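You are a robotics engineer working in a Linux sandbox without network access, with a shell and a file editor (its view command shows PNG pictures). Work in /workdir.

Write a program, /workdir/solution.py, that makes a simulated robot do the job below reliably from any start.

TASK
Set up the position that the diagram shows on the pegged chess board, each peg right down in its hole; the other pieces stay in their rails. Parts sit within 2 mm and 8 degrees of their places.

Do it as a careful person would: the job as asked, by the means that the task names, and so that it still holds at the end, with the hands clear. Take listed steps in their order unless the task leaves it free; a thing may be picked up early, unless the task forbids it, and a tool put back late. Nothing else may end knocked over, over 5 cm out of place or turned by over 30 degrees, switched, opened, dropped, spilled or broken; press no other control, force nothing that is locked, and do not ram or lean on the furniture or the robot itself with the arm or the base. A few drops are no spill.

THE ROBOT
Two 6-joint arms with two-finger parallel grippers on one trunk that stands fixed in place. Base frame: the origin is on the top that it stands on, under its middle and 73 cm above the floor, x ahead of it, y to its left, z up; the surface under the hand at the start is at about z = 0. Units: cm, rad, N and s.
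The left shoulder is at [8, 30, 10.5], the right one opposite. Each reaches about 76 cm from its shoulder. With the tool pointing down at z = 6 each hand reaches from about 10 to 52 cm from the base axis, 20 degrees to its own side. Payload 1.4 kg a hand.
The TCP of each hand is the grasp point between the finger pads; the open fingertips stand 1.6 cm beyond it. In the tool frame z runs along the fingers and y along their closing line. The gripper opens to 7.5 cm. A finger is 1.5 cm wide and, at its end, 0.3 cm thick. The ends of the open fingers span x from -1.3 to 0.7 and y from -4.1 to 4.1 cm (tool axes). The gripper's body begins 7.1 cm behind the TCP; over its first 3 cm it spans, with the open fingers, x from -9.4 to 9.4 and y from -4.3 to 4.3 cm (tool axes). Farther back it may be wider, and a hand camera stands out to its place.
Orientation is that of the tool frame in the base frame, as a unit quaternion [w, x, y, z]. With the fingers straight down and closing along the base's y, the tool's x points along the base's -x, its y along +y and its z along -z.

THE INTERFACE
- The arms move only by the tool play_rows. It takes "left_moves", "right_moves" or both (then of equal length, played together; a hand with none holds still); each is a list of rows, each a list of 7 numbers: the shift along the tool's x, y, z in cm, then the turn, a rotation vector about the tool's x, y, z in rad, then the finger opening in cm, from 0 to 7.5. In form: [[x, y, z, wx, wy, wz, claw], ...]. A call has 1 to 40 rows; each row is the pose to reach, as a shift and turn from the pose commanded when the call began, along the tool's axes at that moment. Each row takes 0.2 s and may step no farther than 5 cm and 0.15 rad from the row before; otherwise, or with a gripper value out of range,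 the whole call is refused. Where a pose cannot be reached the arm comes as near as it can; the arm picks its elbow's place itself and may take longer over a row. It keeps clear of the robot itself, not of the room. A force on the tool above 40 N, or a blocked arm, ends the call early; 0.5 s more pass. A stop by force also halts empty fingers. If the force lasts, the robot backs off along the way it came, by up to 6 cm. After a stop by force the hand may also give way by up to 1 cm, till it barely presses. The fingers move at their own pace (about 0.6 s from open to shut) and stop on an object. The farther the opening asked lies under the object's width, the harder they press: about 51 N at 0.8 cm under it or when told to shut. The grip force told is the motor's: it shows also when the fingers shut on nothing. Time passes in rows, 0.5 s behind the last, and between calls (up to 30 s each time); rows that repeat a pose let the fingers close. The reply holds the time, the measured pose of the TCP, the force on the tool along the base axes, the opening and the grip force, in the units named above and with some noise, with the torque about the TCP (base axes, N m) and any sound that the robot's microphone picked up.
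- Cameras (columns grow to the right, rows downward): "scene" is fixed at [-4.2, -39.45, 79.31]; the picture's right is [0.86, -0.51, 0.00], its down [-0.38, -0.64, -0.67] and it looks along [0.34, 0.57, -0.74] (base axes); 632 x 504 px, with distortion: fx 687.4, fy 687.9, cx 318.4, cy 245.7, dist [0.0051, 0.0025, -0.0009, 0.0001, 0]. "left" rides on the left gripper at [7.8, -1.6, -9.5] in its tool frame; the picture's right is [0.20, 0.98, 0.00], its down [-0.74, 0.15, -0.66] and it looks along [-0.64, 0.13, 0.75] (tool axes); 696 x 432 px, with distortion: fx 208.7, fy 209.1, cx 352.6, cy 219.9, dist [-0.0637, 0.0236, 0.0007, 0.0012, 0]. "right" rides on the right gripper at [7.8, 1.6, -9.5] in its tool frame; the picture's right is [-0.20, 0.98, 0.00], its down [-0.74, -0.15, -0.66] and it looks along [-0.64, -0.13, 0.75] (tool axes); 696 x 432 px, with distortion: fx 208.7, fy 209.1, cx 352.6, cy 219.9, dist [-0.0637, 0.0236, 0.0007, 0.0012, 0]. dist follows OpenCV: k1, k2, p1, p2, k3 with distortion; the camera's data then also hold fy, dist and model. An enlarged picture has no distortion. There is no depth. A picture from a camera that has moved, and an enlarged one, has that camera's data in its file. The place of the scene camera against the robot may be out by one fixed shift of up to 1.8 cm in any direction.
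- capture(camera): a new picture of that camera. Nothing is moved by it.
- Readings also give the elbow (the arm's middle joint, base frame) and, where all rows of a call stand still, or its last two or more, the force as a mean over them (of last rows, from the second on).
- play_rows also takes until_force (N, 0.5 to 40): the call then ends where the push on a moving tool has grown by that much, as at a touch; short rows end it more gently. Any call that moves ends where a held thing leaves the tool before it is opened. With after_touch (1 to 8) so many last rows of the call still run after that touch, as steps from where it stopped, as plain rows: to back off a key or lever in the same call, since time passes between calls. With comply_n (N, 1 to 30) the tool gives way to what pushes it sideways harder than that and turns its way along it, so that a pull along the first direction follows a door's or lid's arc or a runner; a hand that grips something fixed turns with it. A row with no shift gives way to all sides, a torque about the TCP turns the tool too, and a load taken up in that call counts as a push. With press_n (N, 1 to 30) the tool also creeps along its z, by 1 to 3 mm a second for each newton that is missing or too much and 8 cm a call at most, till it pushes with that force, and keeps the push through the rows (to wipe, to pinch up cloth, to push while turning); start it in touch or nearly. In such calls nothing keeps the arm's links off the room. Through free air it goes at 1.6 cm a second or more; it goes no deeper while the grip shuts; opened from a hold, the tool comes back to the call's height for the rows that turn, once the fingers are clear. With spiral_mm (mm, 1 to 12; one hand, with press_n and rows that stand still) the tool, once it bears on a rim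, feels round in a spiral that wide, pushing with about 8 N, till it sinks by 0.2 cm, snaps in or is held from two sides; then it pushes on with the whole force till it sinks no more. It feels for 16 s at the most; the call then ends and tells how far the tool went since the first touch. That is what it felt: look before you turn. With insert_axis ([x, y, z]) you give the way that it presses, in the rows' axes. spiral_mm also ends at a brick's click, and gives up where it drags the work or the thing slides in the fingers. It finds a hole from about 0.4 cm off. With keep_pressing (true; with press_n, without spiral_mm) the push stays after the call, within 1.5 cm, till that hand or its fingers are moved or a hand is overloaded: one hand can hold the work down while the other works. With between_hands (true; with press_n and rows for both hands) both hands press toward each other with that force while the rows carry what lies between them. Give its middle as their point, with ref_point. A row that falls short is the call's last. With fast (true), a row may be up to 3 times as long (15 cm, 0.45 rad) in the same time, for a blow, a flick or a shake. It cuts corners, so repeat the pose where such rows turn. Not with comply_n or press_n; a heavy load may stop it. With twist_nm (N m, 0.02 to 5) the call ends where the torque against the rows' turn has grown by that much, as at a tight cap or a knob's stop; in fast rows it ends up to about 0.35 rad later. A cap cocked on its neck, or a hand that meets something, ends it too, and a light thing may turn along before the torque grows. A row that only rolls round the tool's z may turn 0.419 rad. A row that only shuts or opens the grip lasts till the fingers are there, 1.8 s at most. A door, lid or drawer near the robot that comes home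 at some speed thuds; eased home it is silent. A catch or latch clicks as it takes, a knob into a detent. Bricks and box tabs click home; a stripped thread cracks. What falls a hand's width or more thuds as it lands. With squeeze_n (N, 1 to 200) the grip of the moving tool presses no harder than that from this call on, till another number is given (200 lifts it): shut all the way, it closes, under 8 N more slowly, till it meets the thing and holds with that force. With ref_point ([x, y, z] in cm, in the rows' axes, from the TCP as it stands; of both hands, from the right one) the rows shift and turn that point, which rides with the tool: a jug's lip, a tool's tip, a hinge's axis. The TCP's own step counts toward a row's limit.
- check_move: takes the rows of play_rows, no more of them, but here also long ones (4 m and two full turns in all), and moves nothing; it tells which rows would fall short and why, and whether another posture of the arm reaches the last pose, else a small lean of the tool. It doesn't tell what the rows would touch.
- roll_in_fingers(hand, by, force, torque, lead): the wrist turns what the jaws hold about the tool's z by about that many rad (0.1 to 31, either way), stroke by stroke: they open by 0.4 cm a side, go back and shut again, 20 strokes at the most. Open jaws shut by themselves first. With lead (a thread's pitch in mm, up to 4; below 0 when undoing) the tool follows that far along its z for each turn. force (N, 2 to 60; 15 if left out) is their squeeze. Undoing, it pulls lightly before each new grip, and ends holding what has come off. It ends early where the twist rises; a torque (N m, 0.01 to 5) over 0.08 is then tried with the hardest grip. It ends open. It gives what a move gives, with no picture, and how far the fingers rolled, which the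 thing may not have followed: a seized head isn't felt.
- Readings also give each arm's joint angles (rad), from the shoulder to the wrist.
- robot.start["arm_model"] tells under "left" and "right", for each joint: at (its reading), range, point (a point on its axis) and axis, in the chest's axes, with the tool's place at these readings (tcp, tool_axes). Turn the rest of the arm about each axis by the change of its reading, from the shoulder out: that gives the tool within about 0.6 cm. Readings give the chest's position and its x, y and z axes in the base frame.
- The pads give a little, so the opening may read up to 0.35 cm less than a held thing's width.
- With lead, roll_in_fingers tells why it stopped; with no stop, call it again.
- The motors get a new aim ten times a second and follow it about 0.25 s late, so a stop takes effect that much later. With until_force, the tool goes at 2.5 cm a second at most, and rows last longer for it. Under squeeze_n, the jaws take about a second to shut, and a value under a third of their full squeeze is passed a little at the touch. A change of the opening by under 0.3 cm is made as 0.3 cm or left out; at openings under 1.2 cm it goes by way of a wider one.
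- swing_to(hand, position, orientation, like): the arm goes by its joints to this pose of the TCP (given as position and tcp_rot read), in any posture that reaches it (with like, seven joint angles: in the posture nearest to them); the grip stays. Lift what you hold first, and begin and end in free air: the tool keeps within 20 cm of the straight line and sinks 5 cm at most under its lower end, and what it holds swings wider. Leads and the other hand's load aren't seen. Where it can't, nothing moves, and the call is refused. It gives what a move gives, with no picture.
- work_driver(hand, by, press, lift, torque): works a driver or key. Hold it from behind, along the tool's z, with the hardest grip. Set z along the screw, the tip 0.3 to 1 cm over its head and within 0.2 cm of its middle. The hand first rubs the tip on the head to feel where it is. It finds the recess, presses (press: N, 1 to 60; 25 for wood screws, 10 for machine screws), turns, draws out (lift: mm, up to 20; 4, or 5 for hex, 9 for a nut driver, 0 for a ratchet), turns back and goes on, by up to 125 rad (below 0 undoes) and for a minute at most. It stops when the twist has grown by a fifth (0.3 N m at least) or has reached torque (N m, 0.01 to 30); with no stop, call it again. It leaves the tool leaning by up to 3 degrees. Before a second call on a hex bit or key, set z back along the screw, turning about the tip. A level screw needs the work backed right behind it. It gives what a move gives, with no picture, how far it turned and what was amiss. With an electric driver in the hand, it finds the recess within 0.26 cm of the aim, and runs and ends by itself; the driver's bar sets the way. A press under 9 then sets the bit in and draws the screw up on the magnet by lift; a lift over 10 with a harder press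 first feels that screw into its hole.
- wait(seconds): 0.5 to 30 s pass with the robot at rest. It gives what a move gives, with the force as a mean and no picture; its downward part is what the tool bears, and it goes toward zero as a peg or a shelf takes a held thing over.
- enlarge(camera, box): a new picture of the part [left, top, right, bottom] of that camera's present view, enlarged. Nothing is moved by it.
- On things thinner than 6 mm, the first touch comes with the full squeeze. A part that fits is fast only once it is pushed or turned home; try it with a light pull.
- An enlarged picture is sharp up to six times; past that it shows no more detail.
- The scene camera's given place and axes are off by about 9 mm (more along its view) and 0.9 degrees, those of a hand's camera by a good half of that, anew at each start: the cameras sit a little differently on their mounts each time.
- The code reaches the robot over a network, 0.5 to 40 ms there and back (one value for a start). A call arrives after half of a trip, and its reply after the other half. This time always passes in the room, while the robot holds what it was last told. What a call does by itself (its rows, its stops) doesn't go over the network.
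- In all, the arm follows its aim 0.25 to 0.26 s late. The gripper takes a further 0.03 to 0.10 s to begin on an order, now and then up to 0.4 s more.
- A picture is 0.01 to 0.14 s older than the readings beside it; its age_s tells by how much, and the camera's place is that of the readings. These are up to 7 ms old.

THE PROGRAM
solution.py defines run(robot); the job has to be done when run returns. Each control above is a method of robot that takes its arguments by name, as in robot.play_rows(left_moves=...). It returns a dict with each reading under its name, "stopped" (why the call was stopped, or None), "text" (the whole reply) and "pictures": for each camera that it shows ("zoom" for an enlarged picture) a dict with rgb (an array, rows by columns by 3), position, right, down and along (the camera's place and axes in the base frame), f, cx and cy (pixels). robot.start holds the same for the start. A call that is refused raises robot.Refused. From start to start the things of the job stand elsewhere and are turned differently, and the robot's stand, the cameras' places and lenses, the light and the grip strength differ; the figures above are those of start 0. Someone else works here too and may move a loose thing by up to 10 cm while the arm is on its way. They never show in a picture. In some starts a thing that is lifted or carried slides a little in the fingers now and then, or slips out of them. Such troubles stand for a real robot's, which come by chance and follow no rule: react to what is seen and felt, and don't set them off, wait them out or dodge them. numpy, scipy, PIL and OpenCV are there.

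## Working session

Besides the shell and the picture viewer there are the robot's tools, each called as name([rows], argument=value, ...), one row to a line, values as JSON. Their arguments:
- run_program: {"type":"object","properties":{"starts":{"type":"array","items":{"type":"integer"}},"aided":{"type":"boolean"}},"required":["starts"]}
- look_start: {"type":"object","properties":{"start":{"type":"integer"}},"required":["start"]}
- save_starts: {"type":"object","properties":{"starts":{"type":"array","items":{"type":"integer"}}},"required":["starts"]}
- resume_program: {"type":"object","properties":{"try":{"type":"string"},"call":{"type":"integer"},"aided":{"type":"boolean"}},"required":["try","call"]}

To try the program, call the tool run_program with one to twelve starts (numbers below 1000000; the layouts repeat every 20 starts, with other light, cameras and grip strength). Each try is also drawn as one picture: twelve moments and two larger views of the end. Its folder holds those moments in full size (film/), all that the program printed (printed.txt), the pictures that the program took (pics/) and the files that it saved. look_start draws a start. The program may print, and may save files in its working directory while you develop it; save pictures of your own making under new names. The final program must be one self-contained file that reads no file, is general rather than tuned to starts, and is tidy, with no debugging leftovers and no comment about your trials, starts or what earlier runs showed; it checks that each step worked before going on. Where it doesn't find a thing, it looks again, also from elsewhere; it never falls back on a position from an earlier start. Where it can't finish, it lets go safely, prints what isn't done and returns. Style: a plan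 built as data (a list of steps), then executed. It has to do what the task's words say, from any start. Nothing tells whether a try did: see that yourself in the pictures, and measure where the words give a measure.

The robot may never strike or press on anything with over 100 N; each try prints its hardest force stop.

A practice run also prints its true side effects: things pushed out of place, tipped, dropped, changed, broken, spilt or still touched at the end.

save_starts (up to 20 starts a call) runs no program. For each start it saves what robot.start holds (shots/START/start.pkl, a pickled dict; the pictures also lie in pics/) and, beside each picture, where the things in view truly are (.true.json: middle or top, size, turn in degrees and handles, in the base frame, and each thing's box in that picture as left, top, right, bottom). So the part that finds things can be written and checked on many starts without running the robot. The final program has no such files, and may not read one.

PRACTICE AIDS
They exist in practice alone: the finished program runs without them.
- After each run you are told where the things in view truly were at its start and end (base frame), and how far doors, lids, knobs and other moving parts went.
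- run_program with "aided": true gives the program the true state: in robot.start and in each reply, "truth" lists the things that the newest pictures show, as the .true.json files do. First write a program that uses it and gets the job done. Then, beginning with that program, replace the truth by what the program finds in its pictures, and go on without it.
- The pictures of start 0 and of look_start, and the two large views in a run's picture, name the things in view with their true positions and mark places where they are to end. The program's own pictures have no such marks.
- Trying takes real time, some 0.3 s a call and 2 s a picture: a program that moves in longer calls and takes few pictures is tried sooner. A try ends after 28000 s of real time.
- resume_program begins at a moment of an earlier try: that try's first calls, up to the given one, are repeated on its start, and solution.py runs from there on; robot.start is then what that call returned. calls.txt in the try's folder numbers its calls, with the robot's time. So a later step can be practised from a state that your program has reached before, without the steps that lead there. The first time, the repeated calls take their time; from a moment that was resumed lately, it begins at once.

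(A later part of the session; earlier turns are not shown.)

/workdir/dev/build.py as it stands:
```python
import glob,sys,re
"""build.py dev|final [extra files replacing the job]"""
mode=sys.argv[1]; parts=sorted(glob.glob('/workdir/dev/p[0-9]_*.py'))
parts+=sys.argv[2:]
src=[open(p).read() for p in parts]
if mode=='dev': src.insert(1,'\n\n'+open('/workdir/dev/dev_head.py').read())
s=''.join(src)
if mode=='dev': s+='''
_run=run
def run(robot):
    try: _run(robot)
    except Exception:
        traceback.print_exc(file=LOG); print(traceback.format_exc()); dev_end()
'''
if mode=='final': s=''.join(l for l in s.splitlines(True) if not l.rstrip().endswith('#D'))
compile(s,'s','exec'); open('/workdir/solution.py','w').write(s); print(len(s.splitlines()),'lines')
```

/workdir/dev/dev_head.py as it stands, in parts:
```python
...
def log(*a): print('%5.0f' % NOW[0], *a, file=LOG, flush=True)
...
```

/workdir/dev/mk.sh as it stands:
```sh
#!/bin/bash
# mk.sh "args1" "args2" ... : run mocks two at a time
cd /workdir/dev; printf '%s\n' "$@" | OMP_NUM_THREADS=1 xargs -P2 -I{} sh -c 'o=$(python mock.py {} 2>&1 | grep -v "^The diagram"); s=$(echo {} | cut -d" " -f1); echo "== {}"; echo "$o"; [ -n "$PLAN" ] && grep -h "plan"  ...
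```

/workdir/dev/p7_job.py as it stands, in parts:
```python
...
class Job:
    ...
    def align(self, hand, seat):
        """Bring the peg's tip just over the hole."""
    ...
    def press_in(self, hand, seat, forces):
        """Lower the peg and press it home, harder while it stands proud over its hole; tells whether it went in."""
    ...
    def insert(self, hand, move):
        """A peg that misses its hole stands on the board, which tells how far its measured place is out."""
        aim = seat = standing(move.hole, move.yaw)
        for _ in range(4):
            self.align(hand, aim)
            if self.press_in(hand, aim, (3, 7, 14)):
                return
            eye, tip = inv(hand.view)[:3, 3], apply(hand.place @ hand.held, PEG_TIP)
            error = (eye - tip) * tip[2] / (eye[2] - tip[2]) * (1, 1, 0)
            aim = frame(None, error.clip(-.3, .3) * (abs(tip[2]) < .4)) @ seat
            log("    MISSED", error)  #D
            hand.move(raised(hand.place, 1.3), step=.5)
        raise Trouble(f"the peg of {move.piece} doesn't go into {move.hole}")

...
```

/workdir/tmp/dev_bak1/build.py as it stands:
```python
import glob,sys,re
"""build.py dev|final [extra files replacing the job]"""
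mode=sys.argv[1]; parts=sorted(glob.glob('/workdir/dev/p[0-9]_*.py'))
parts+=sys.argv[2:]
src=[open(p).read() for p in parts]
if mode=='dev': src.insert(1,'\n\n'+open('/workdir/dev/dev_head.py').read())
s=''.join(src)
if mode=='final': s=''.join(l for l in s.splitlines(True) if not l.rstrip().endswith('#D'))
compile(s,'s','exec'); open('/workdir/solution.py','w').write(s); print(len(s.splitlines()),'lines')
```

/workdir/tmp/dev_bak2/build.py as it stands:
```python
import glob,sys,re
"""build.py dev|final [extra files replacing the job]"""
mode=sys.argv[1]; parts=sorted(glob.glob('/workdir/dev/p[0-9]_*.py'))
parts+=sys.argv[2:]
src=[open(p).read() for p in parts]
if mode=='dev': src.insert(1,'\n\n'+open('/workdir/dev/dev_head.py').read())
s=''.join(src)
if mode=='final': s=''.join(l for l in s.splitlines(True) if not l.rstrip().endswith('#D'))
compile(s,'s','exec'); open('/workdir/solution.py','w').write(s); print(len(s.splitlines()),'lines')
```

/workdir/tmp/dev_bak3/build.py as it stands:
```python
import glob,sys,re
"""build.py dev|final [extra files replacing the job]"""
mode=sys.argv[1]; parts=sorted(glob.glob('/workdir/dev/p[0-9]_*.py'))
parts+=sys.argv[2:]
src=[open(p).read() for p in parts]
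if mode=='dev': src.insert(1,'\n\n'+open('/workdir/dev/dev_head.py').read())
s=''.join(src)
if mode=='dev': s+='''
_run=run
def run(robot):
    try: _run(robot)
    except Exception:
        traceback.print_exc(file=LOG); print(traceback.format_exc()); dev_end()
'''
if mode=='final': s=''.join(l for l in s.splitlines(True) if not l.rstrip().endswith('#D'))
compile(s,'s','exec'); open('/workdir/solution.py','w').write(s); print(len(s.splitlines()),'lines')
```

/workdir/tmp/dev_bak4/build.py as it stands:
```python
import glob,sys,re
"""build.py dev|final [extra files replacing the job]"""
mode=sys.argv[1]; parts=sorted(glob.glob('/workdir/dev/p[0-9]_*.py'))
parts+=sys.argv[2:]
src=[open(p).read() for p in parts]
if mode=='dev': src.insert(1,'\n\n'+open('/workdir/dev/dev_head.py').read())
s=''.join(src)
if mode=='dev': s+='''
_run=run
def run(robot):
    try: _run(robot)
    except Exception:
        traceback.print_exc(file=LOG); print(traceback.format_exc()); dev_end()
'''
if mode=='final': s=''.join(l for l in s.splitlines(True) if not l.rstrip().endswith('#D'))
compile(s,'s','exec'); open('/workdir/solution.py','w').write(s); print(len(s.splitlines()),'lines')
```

```bash
cd /workdir && cp solution.py tmp/final_v3.py && python - <<'E'
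for s in (212,219,208):
    out=[]
    for l in open(f'/workdir/runs/023_start{s}/calls.txt'):
        p=l.split(); c={'play_rows':'m','capture':'C','enlarge':'E','check_move':'','swing_to':'S'}[p[3]]
        out.append(c)
    print(s,''.join(out))
E
```

```text
212 mSmSmmCmEmECmCEEmCEEmmCmEmECmCEEmCEEmCEEmmCEmmmmmCEmmCEmmmmCEmmEmCEmCEmmCEmmmCEmmmCEmmmCEmmCEmmmmmmCEmmmmmCEmmmCEmmmCEmmCEmmmCEmmCEmmmCEmCEmCEmmmmmmCEmCEmmEmCEmCEmmmCEmmmCEmCEmCEmmmmCEmCEmmEmCEmCEmmmmmmmmCEmmmCEmCEmmCmmCEmmmCEmmEmCEmCEmmmmmCEmmmmCEmmmCEmCEmCEmmmmCEmmEmCEmCEmmmmmmmmCEmmmmmCEmmmCEmCEmCEmmCEmCEmmEmCEmCEmmmmmmmmCEmmmmmmmmCEmmmCEmCEmCEmmmCEmmEmCEmCEmmCEmmmCEmCEmCEEEEEEEm
219 mSmSmmCmEmECmCEEmCEEmmCmEmECmCEEmCEEmCEEmmCEmmmCEmmEmCEmCEmmmmmmmmCEmmmCEmmmCEmmmCEmmCEmmmmmmmmCEmmmCEmCEmCEmmmmCEmmEmCEmCEmmmmmmmmCEmCEmmmCEmCEmCEmmmmmmmCEmmEmCEmCEmmmCEmmmCEmCEmmCmmCEmmCEmmmmmmCEmmEmCEmCEmmmCEmmmCEmCEmCEmmCEmCEmmEmCEmCEmmmmmmmmCEmmmCEmCEmCEmmmmmCEmmCEmmEmCEmCEmmmCEmCEmmmCEmCEmCEmmCEmmEmCEmCEmmCEmmmCEmCEmCEEEEEEEm
208 mSmSmmCmEmECmCEEmCEEmmCmEmECmCEEmmCEmmmCEmmEmCEmCEmmmCEmmmCEmCEmCEmmmCEmmEmCEmCEmmmmmmmmCEmmmCEmCEmCEmmmCEmmEmCEmCEmmmmCEmmmCEmCEmmCmmCEmmmCEmmEmCEmCEmmmmmmCEmmmCEmCEmCEmmCEmmCEmmEmCEmCEmmmCEmmmCEmCEmCEmmmmCEmmEmCEmCEmCEmmmCEmCEmCEmmmmmmCEmmEmCEmCEmmmmmmmmCEmmmCEmCEmCEEEEEEEm
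```

View /workdir/runs/023_start212/film.png

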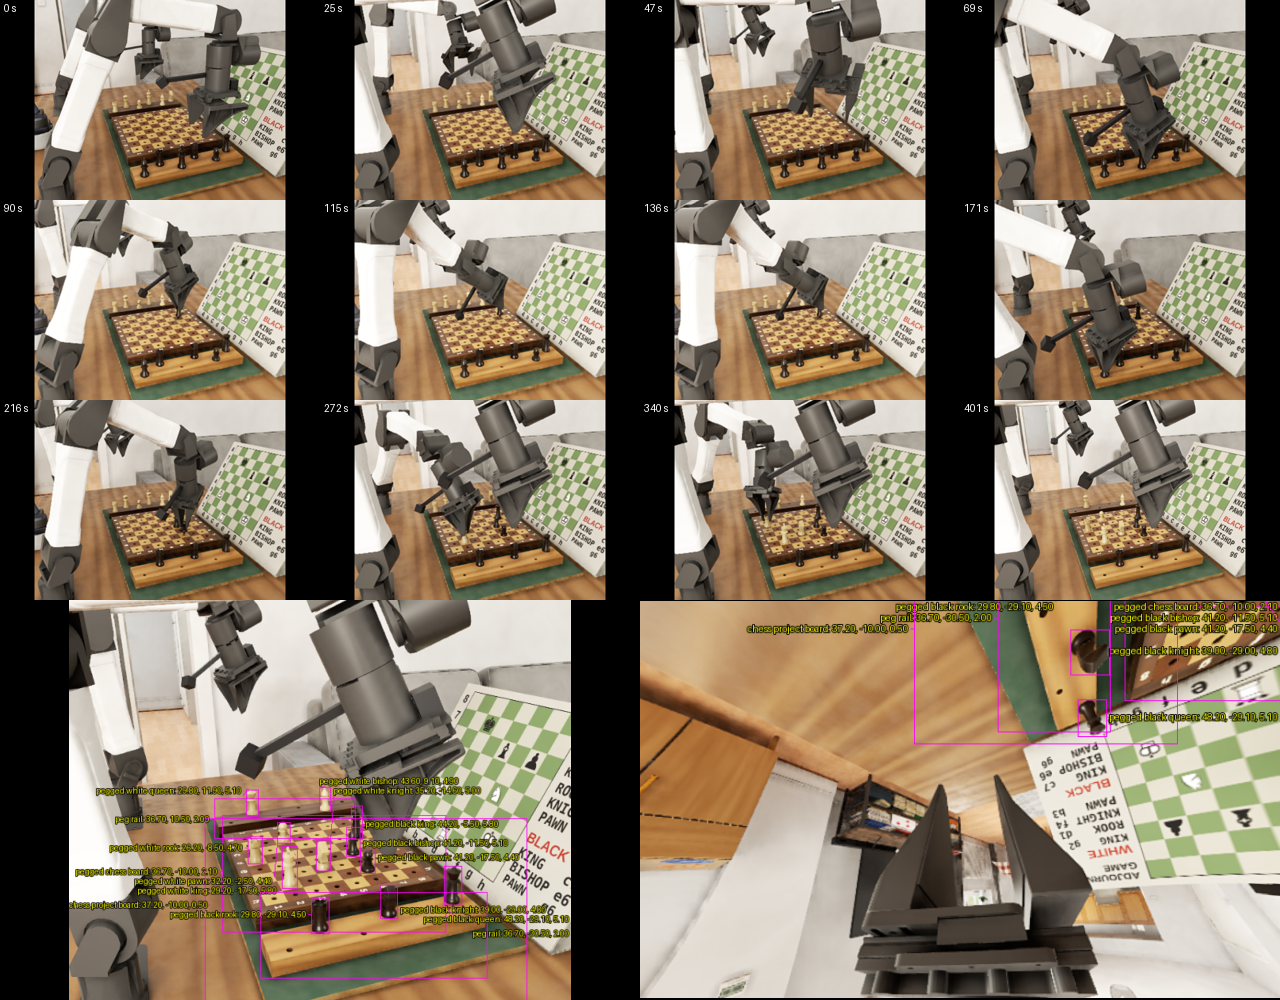

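```bash
cd /workdir/dev && grep -n "truth" dev_head.py | cut -c1-260; python build.py dev
```

```text
9:    extra = [l for l in r['text'].split('\n') if not l.startswith(('left_', 'right_', 'chest', 'time_s', 'truth')) and 'stops so far' not in l and 'joints allow' not in l and l.strip()]
13:    REC.append(dict(side=hand.side, t=NOW[0], pic=d, view=hand.view, fingers=hand.fingers, width=hand.width, held=hand.held, truth=TRUTH[0], piece=hand.piece and (hand.piece.colour, hand.piece.kind)))
30:    def __init__(s, robot): s._r = robot; TRUTH[0] = robot.start.get('truth')
36:            if r.get('truth'): TRUTH[0] = r['truth']
1472 lines
```

run_program(starts=[212,219], aided=true)

```text
start 212: the program ran to its end; ended at 465 s after 466 calls; force stops 0; side effects: none; picture: runs/024_start212/film.png
truly, at the start (base frame, cm): pegged chess board middle [36.7, -10.0, 2.1], turned -90.0 degrees; pegged white rook middle [25.2, 9.1, 4.5], turned -90.0 degrees; pegged white pawn middle [34.4, 9.1, 4.2], turned -90.0 degrees; pegged white king middle [39.0, 11.9, 5.6], turned -90.0 degrees; pegged white knight middle [48.2, 11.8, 4.8], turned -90.0 degrees; pegged black bishop middle [25.2, -31.9, 4.9], turned 90.0 degrees; pegged black king middle [34.4, -31.9, 5.6], turned 90.0 degrees; pegged black pawn middle [43.6, -31.9, 4.2], turned 90.0 degrees; pegged black knight middle [39.0, -29.0, 4.8], turned 90.0 degrees; peg rail middle [36.7, -30.5, 2.0], turned -90.0 degrees; pegged black queen middle [48.2, -29.1, 5.1], turned 90.0 degrees; pegged black rook middle [29.8, -29.1, 4.5], turned 90.0 degrees; pegged white queen middle [29.8, 11.9, 5.1], turned -90.0 degrees; peg rail middle [36.7, 10.5, 2.0], turned -90.0 degrees; pegged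 white bishop middle [43.6, 9.1, 4.9], turned -90.0 degrees; chess project board middle [37.2, -10.0, 0.5], turned -90.0 degrees
truly, at the end (base frame, cm): pegged chess board middle [36.7, -10.0, 2.1], turned -90.0 degrees; pegged white rook middle [26.2, -8.5, 4.7], turned -89.0 degrees; pegged white pawn middle [32.2, -2.5, 4.4], turned -91.0 degrees; pegged white king middle [29.2, -17.5, 5.8], turned -91.0 degrees; pegged white knight middle [35.2, -14.6, 5.0], turned -89.0 degrees; pegged black bishop middle [41.2, -11.5, 5.1], turned 91.0 degrees; pegged black king middle [44.2, -5.5, 5.8], turned 91.0 degrees; pegged black pawn middle [41.2, -17.5, 4.4], turned 90.0 degrees; pegged black rook middle [29.8, -29.1, 4.5], turned 90.0 degrees; pegged black knight middle [39.0, -29.0, 4.8], turned 90.0 degrees; peg rail middle [36.7, -30.5, 2.0], turned -90.0 degrees; pegged black queen middle [48.2, -29.1, 5.1], turned 90.0 degrees; pegged white queen middle [29.8, 11.9, 5.1], turned -90.0 degrees; peg rail middle [36.7, 10.5, 2.0], turned -90.0 degrees; pegged white bishop middle [43.6, 9.1, 4.9], turned -90.0 degrees; chess project board middle [37.2, -10.0, 0.5], turned -90.0 degrees
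The diagram shows: white pawn b3, black king c7, white rook d1, black bishop e6, white knight f4, white king g2, black pawn g6
The position is set up.

start 219: the program ran to its end; ended at 328 s after 320 calls; force stops 0; side effects: none; picture: runs/024_start219/film.png
truly, at the start (base frame, cm): pegged chess board middle [36.7, 0.0, 2.1], turned -90.0 degrees; pegged white rook middle [25.2, 19.1, 4.5], turned -90.0 degrees; pegged white pawn middle [34.4, 19.1, 4.2], turned -90.0 degrees; pegged white king middle [39.0, 21.9, 5.6], turned -90.0 degrees; pegged white knight middle [48.2, 21.8, 4.8], turned -90.0 degrees; pegged black bishop middle [25.2, -21.9, 4.9], turned 90.0 degrees; pegged black king middle [34.4, -21.9, 5.6], turned 90.0 degrees; pegged black pawn middle [43.6, -21.9, 4.2], turned 90.0 degrees; pegged black knight middle [39.0, -19.0, 4.8], turned 90.0 degrees; pegged white bishop middle [43.6, 19.1, 4.9], turned -90.0 degrees; peg rail middle [36.7, 20.5, 2.0], turned -90.0 degrees; peg rail middle [36.7, -20.5, 2.0], turned -90.0 degrees; pegged white queen middle [29.8, 21.9, 5.1], turned -90.0 degrees; pegged black queen middle [48.2, -19.1, 5.1], turned 90.0 degrees; pegged black rook middle [29.8, -19.1, 4.5], turned 90.0 degrees; chess project board middle [37.2, 0.0, 0.5], turned -90.0 degrees
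truly, at the end (base frame, cm): pegged chess board middle [36.7, 0.0, 2.1], turned -90.0 degrees; pegged white rook middle [26.2, 1.5, 4.7], turned -89.0 degrees; pegged white pawn middle [32.2, 7.5, 4.4], turned -90.0 degrees; pegged white king middle [29.2, -7.5, 5.8], turned -89.0 degrees; pegged white knight middle [35.2, -4.6, 5.0], turned -90.0 degrees; pegged black bishop middle [41.2, -1.5, 5.1], turned 91.0 degrees; pegged black king middle [44.2, 4.5, 5.8], turned 90.0 degrees; pegged black pawn middle [41.2, -7.5, 4.4], turned 90.0 degrees; pegged white queen middle [29.8, 21.9, 5.1], turned -90.0 degrees; pegged black rook middle [29.8, -19.1, 4.5], turned 90.0 degrees; pegged black knight middle [39.0, -19.0, 4.8], turned 90.0 degrees; peg rail middle [36.7, -20.5, 2.0], turned -90.0 degrees; peg rail middle [36.7, 20.5, 2.0], turned -90.0 degrees; pegged white bishop middle [43.6, 19.1, 4.9], turned -90.0 degrees; pegged black queen middle [48.2, -19.1, 5.1], turned 90.0 degrees; chess project board middle [37.2, 0.0, 0.5], turned -90.0 degrees
The diagram shows: white pawn b3, black king c7, white rook d1, black bishop e6, white knight f4, white king g2, black pawn g6
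The position is set up.
```

```bash
cd /workdir/dev && python build.py final >/dev/null; cd .. && sed -n '/STEP pick.*black king/,/STEP pick.*bishop/p' runs/024_start212/log.txt | grep -v "crossings\|settle" | sed 's/  */ /g' | cut -c1-150 | grep -v " look " | head -90; grep -c MISSED runs/024_start21*/log.txt;  grep "fingers right" runs/024_start212/log.txt
```

```text
 48 STEP pick right the black king c7
 60 measure the black king support 0.83 E 9.6 at [ -2.34 -21.94 -0.14] off [-0.04 -0.04 0.06] [-0.08 0.29 -0.01]
 65 measure the black king support 0.81 E 9.0 at [ -2.35 -21.89 -0.14] off [-0.05 0.01 0.06] [0. 0.23 0.01]
 67 measure the black king support 0.82 E 9.3 at [ -2.37 -21.9 -0.15] off [-0.07 -0. 0.05] [-0.02 0.21 0.02]
 71 held 0.81 7.1 [-0.01 -0.02 0.07] [ 0.47 0.94 -0.28] slid 0.81 7.2 [-0.01 -0.02 0.18] [ 0.64 1.58 -0.19] w 1.73
 71 STEP carry right the black king c7
 76 held 0.85 7.7 [-0.01 0.01 0. ] [-0.04 0.13 0.01] slid 0.86 7.8 [-0.01 0. 0.04] [-0.17 0.38 0.05] w 1.73
 76 STEP insert right the black king c7
 79 held 0.84 7.7 [ 0. -0. 0.01] [ 0.09 -0.07 -0.09] slid 0.84 7.8 [-0.01 -0.01 0.18] [ 0.15 1.34 -0.01] w 1.73
 79 peg miss [0.01 0.02 1.01]
 84 held 0.83 7.4 [-0. -0. -0.01] [0.02 0.11 0.04] slid 0.83 7.5 [ 0. -0.01 0.11] [0.05 0.71 0.09] w 1.73
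 84 peg miss [ 0.07 -0.01 -0.02]
 87 lowered [ 0.04 -0.03 0.01] [1.7 2.1 1.3]
 88 pressed 3 [ 0.01 -0.06 -0.03] [-0.22 0.23 0.26] [3.4 1.6 6.1]
 89 held 0.80 7.1 [-0.01 0.01 -0.01] [0.06 1.09 0.24] slid 0.83 7.5 [-0.01 -0. 0.15] [0.14 2.22 0.23] w 1.73
 89 height 0.00 [ 0. -0. -0.] tilt 1.3
 89 STEP release right the black king c7
 91 measure the black king support 0.82 E 9.3 at [ 7.51 4.49 -0.01] off [ 0.01 -0.01 -0.01] [-0.21 1.14 -0.48]
 91 released the black king height -0.00
 91 STEP pick right the black bishop e6
runs/024_start212/log.txt:5
runs/024_start219/log.txt:0
   33 STEP check_fingers right
   36   fingers right [ 0.19  0.39 -0.62] [-0.06 -0.06  0.21] support 0.79
   38   fingers right [-0.    0.01 -0.02] [ 0.04 -0.01  0.17] support 0.80
```

```bash
cd /workdir && grep -n "STEP insert\|MISSED\|TROUBLE\| plan " runs/024_start212/log.txt | cut -c1-120; awk '/STEP (pick|insert)/{blk=""} {blk=blk"\n"$0} /MISSED/{n++; if(n==2){print blk; exit}}' runs/024_start212/log.txt | grep -v "settle" | sed 's/  */ /g' | cut -c1-150
```

```text
69:   48 plan the black king right c7 cost 0.6 lean 22 [15. 15.]
70:   48 plan the black bishop right e6 cost 1.3 lean 15 [15. 15.]
71:   48 plan the black pawn right g6 cost 1.4 lean 22 [45. 45.]
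72:   48 plan the white king left g2 cost 1.3 lean 28 [-45. -45.]
73:   48 plan the white knight left f4 cost 2.5 lean 28 [-30. -30.]
74:   48 plan the white rook left d1 cost 1.5 lean 22 [-120. -120.]
75:   48 plan the white pawn left b3 cost 0.9 lean 22 [-15. -15.]
94:   76 STEP insert right the black king c7
129:  110 STEP insert right the black bishop e6
164:  145 STEP insert right the black pawn g6
207:  191 STEP insert left the white king g2
229:  216     MISSED [-0.06  0.05  0.  ]
270:  265 STEP insert left the white knight f4
287:  280     MISSED [-0.14  0.06  0.  ]
319:  318     MISSED [-0.02  0.01  0.  ]
335:  331     MISSED [-0.04  0.02  0.  ]
384:  379 STEP insert left the white rook d1
413:  407     MISSED [-0.05 -0.12 -0.  ]
448:  442 STEP insert left the white pawn b3

 265 STEP insert left the white knight f4
 267 crossings 26
 267 look left tip [-1.25 -4.81 2.98] jump [-0.03 0.05 -0.16] [-0.2 -0.1 0.04] F [ 5.1 -8.4 2.5] w 2.35
 267 held 0.75 4.5 [-0. 0.01 0.01] [ 0.06 0.28 -0.22] slid 0.76 4.8 [-0.02 0.03 0.15] [ 0.09 2.54 -0.84] w 2.35
 267 peg miss [ 0.02 -0.07 0.19]
 270 lowered [ 0.12 -0.27 0.89] [ 3.7 -6.5 4.2]
 272 pressed 3 [ 0.09 -0.25 0.79] [ 0.61 -0.83 -0.23] [ 1.5 -3.2 3.9]
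 273 crossings 22
 273 look left tip [-1.12 -4.95 2.48] jump [-0. -0.02 0.04] [ 0.11 0.07 -0.18] F [ 1.7 -2.2 1.6] w 2.35
 273 held 0.78 4.5 [-0.02 -0. -0.02] [0.09 0.95 0.06] slid 0.79 4.9 [-0.03 0.02 0.12] [ 0.09 3.47 -0.76] w 2.35
 273 height 1.06 [ 0.14 -0.22 0.94] tilt 0.8
 275 lowered [ 0.27 -0.36 0.92] [ 3. -6.2 4.3]
 278 pressed 7 [ 0.58 -0.52 0.67] [ 0.01 -2.33 -0.56] [ 1.9 -1.9 7.6]
 280 crossings 21
 280 look left tip [-0.54 -5.2 2.59] jump [0.07 0.04 0.06] [ 0.15 0.02 -0.07] F [-2.8 5.6 -1.9] w 2.35
 280 held 0.57 2.5 [ 0.05 -0.17 0. ] [0.36 0.23 3.5 ] slid 0.61 3.2 [ 0.03 -0.13 0.46] [-0.08 7.95 3.41] w 2.35
 280 height 1.44 [ 0.76 -0.52 0.99] tilt 3.8
 280 MISSED [-0.14 0.06 0. ]
```

```bash
cd /workdir && sed -n '207,235p;288,350p;384,425p' runs/024_start212/log.txt | grep -v "crossings\| look " | sed 's/  */ /g; s/ slid.*//' | cut -c1-110
```

```text
 191 STEP insert left the white king g2
 193 held 0.74 6.0 [-0.01 -0.01 -0.05] [-0.09 -0.24 0.11]
 193 peg miss [-0.29 0.1 0.51]
 202 settle [7.6, 6.9, 5.6, 4.6, 1.9, 4.6, 4.1, 2.5]
 202 held 0.75 6.2 [-0.01 -0.01 -0.03] [-0.15 -0.11 -0.03]
 202 peg miss [-0. -0.26 0.19]
 210 settle [5.0, 2.5, 1.6, 2.7, 2.2, 2.2, 2.2, 2.1]
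 210 held 0.74 6.0 [0.02 0.01 0.05] [-0.13 0.02 -0.12]
 210 peg miss [ 0.08 -0.09 0.03]
 213 lowered [ 0.46 -0.84 0.82] [ 1.5 -4.5 4.6]
 215 pressed 3 [ 0.47 -0.87 0.74] [ 0.66 -2.25 0.08] [ 0.2 -2.2 5.9]
 216 held 0.61 3.8 [ 0.15 -0.03 -0.03] [0.07 0.57 1.5 ]
 216 SLID
 216 height 1.20 [ 0.17 -0.44 0.95] tilt 6.1
 216 MISSED [-0.06 0.05 0. ]
 220 held 0.71 5.5 [-0.05 0.02 0.05] [ 0. -3.16 -2.28]
 220 peg miss [ 0.19 -0.3 -0.01]
 228 settle [7.0, 3.8, 4.0, 3.8, 2.3, 4.5, 2.2, 1.7]
 284 held 0.57 2.5 [ 0.02 -0.03 -0.08] [ 0.12 -0.56 2.07]
 284 peg miss [-0.24 -0. 0.13]
 292 settle [5.1, 4.3, 3.3, 3.9, 2.0, 2.0, 1.5, 1.6]
 292 held 0.56 2.7 [ 0.07 -0.06 -0.05] [ 0.12 -0.56 -0.14]
 292 peg miss [-0.12 0. -0.15]
 298 settle [2.7, 1.9, 7.3, 6.9, 2.1, 0.7]
 298 held 0.65 3.4 [-0.07 0.23 -0.09] [ 0.46 2.57 -8.53]
 298 SLID
 298 peg miss [-0.76 0.03 0.16]
 305 settle [22.4, 13.4, 5.5, 13.2, 4.7, 5.0, 5.1, 1.0]
 305 held 0.77 4.9 [ 0. -0. 0.06] [-0.07 0.69 0.05]
 305 peg miss [0.18 0.16 0.02]
 312 settle [4.0, 1.5, 2.8, 2.1, 2.1, 2.2, 1.2]
 312 held 0.77 4.9 [-0. -0. 0.02] [-0.22 0.56 -0.07]
 312 peg miss [ 0.05 -0.03 -0.01]
 314 lowered [ 0.37 -0.41 0.99] [ 1.3 -6.3 3.4]
 316 pressed 3 [ 0.34 -0.43 0.86] [ 0. -1.45 -0.61] [ 2.2 -3.3 4.8]
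 318 held 0.77 4.5 [-0.01 -0.01 -0.04] [-0.29 -0.26 -0.19]
 318 height 1.05 [ 0.37 -0.4 0.91] tilt 1.9
 318 MISSED [-0.02 0.01 0. ]
 321 held 0.77 5.0 [-0. 0. 0.01] [-0.09 0.91 -0.07]
 321 peg miss [-0.14 -0.05 0.69]
 324 settle [8.2, 5.5, 1.4, 1.0]
 324 held 0.74 4.7 [-0.01 0. 0.01] [ 0.03 0.44 -0.08]
 324 peg miss [ 0.01 0.01 -0.08]
 327 lowered [ 0.35 -0.57 0.89] [ 0.8 -1.3 4.4]
 329 pressed 3 [ 0.32 -0.59 0.75] [ 0.29 -1.5 -0.29] [-1.1 1.6 5.4]
 331 held 0.79 4.6 [-0.04 -0. -0. ] [-0.02 3.36 -0.11]
 331 height 1.06 [ 0.4 -0.48 0.91] tilt 1.7
 331 MISSED [-0.04 0.02 0. ]
 334 held 0.76 4.8 [-0.01 0. -0.02] [ 0. 0.85 -0.19]
 334 peg miss [0.09 0. 0.94]
 338 settle [10.6, 2.8, 2.5, 1.0]
 338 held 0.77 4.9 [-0. 0. 0.] [0.13 0.17 0. ]
 338 peg miss [0.03 0.02 0.05]
 340 lowered [ 0.1 -0.09 0.66] [-0.1 0.8 3.1]
 342 pressed 3 [ 0.13 -0.12 0.57] [-0.25 -0.67 -0.23] [-0.5 0.6 6.4]
 344 held 0.78 4.5 [-0.01 -0. 0.01] [-0.11 1.03 -0.05]
 344 height 0.87 [ 0.17 -0.16 0.83] tilt 0.4
 379 STEP insert left the white rook d1
 381 held 0.68 3.0 [0.03 0.12 0.03] [-0.63 -0.77 -2.74]
 381 peg miss [-0.16 -0.42 0.48]
 388 settle [9.6, 3.1, 2.2, 2.1, 5.7, 3.4, 1.1]
 388 held 0.69 3.1 [ 0.01 -0.01 -0.02] [-0.24 -0.56 0.22]
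 388 peg miss [-0.03 -0.06 0.1 ]
 390 lowered [-0.14 -0.01 0.63] [ 1.8 -1. 8.3]
 392 pressed 3 [-0.15 -0.01 0.58] [ 0.02 -0.31 0.26] [ 2.4 -2.5 10.8]
 394 held 0.66 2.8 [ 0.02 0.04 -0.03] [ 0.04 -0.99 -1.91]
 394 height 0.70 [0. 0.09 0.77] tilt 2.3
 396 lowered [-0.01 0.08 0.73] [ 3.3 -4. 5.6]
 398 pressed 7 [-0.06 0.12 0.57] [-0.47 -0.18 0.07] [ 0.9 -0.5 9.3]
 400 held 0.67 2.9 [ 0.01 -0. -0.03] [-0.11 -0.51 0.13]
 400 height 0.73 [-0.02 0.06 0.77] tilt 1.3
 402 lowered [0.08 0. 0.68] [-3.8 4.7 -1.5]
 405 pressed 14 [-0.18 -0.02 0.36] [-0.17 0.39 0.5 ] [-2.8 1.4 13.6]
 407 held 0.57 1.9 [ 0.03 -0.04 -0.05] [-0.3 0.64 2.58]
 407 SLID
 407 height 0.67 [0.1 0.06 0.75] tilt 12.0
 407 MISSED [-0.05 -0.12 -0. ]
 411 held 0.79 4.0 [-0.03 0.01 -0.09] [ 0.11 -0.07 -0.22]
 411 peg miss [-0.13 0.01 0.45]
 414 settle [5.5, 3.1, 2.6, 1.1]
 414 held 0.78 3.9 [ 0. -0.01 -0.06] [ 0.05 -0.74 0.01]
 414 peg miss [-0.02 -0.03 0.15]
 417 lowered [-0.03 -0. 0.59] [ 0.6 -0.3 4.3]
 419 pressed 3 [-0.03 0.09 -0.12] [ 0.07 0.3 -0.32] [-0.9 -0.3 4.9]
```

```bash
cd /workdir/dev && cat > /tmp/ed3.py <<'E'
def rep(f,a,b):
    s=open(f).read(); assert s.count(a)==1,(f,a); open(f,'w').write(s.replace(a,b))
rep('p7_job.py','        for _ in range(4):\n            self.align(hand, aim)\n            if self.press_in(hand, aim, (3, 7, 14)):',
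 '        for forces in [(3, 7)] * 3 + [(3, 7, 14)] * 2:\n            self.align(hand, aim)\n            if self.press_in(hand, aim, forces):')
E
python /tmp/ed3.py && python build.py final && ./mk.sh "3" "12 slide=1,2" && cp ../solution.py ../tmp/final_v4.py && rm -rf ../tmp/dev_bak5 && cp -r . ../tmp/dev_bak5 && diff ../tmp/final_v2.py ../solution.py; awk 'length>120' ../solution.py | wc -l; grep -c "open(\|log(\|#D\|truth" ../solution.py
```

```text
1396 lines
== 12 slide=1,2
MOCK: slid
MOCK: slid
The position is set up.
END 12 t 214 calls 274 pics 131 real 51 wrook:d1 wpawn:b3 wking:g2 wknight:f4 bbishop:e6 bking:c7 bpawn:g6
== 3
The position is set up.
END 3 t 214 calls 265 pics 131 real 52 wrook:d1 wpawn:b3 wking:g2 wknight:f4 bbishop:e6 bking:c7 bpawn:g6
898c898
< TURN_COSTS = {"knight": 12, "king": 5}
---
> TURN_COST = 20  # per rad by which a piece ends turned about its upright
955c955
<     moves = [Move(cost + TURN_COSTS.get(piece.kind, 3) * apart(end, piece.facing), hand.side, piece, held, hole, end)
---
>     moves = [Move(cost + TURN_COST * apart(end, piece.facing), hand.side, piece, held, hole, end)
1304c1304
<         for _ in range(4):
---
>         for forces in [(3, 7)] * 3 + [(3, 7, 14)] * 2:
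1306c1306
<             if self.press_in(hand, aim, (3, 7, 14)):
---
>             if self.press_in(hand, aim, forces):
0
0
```

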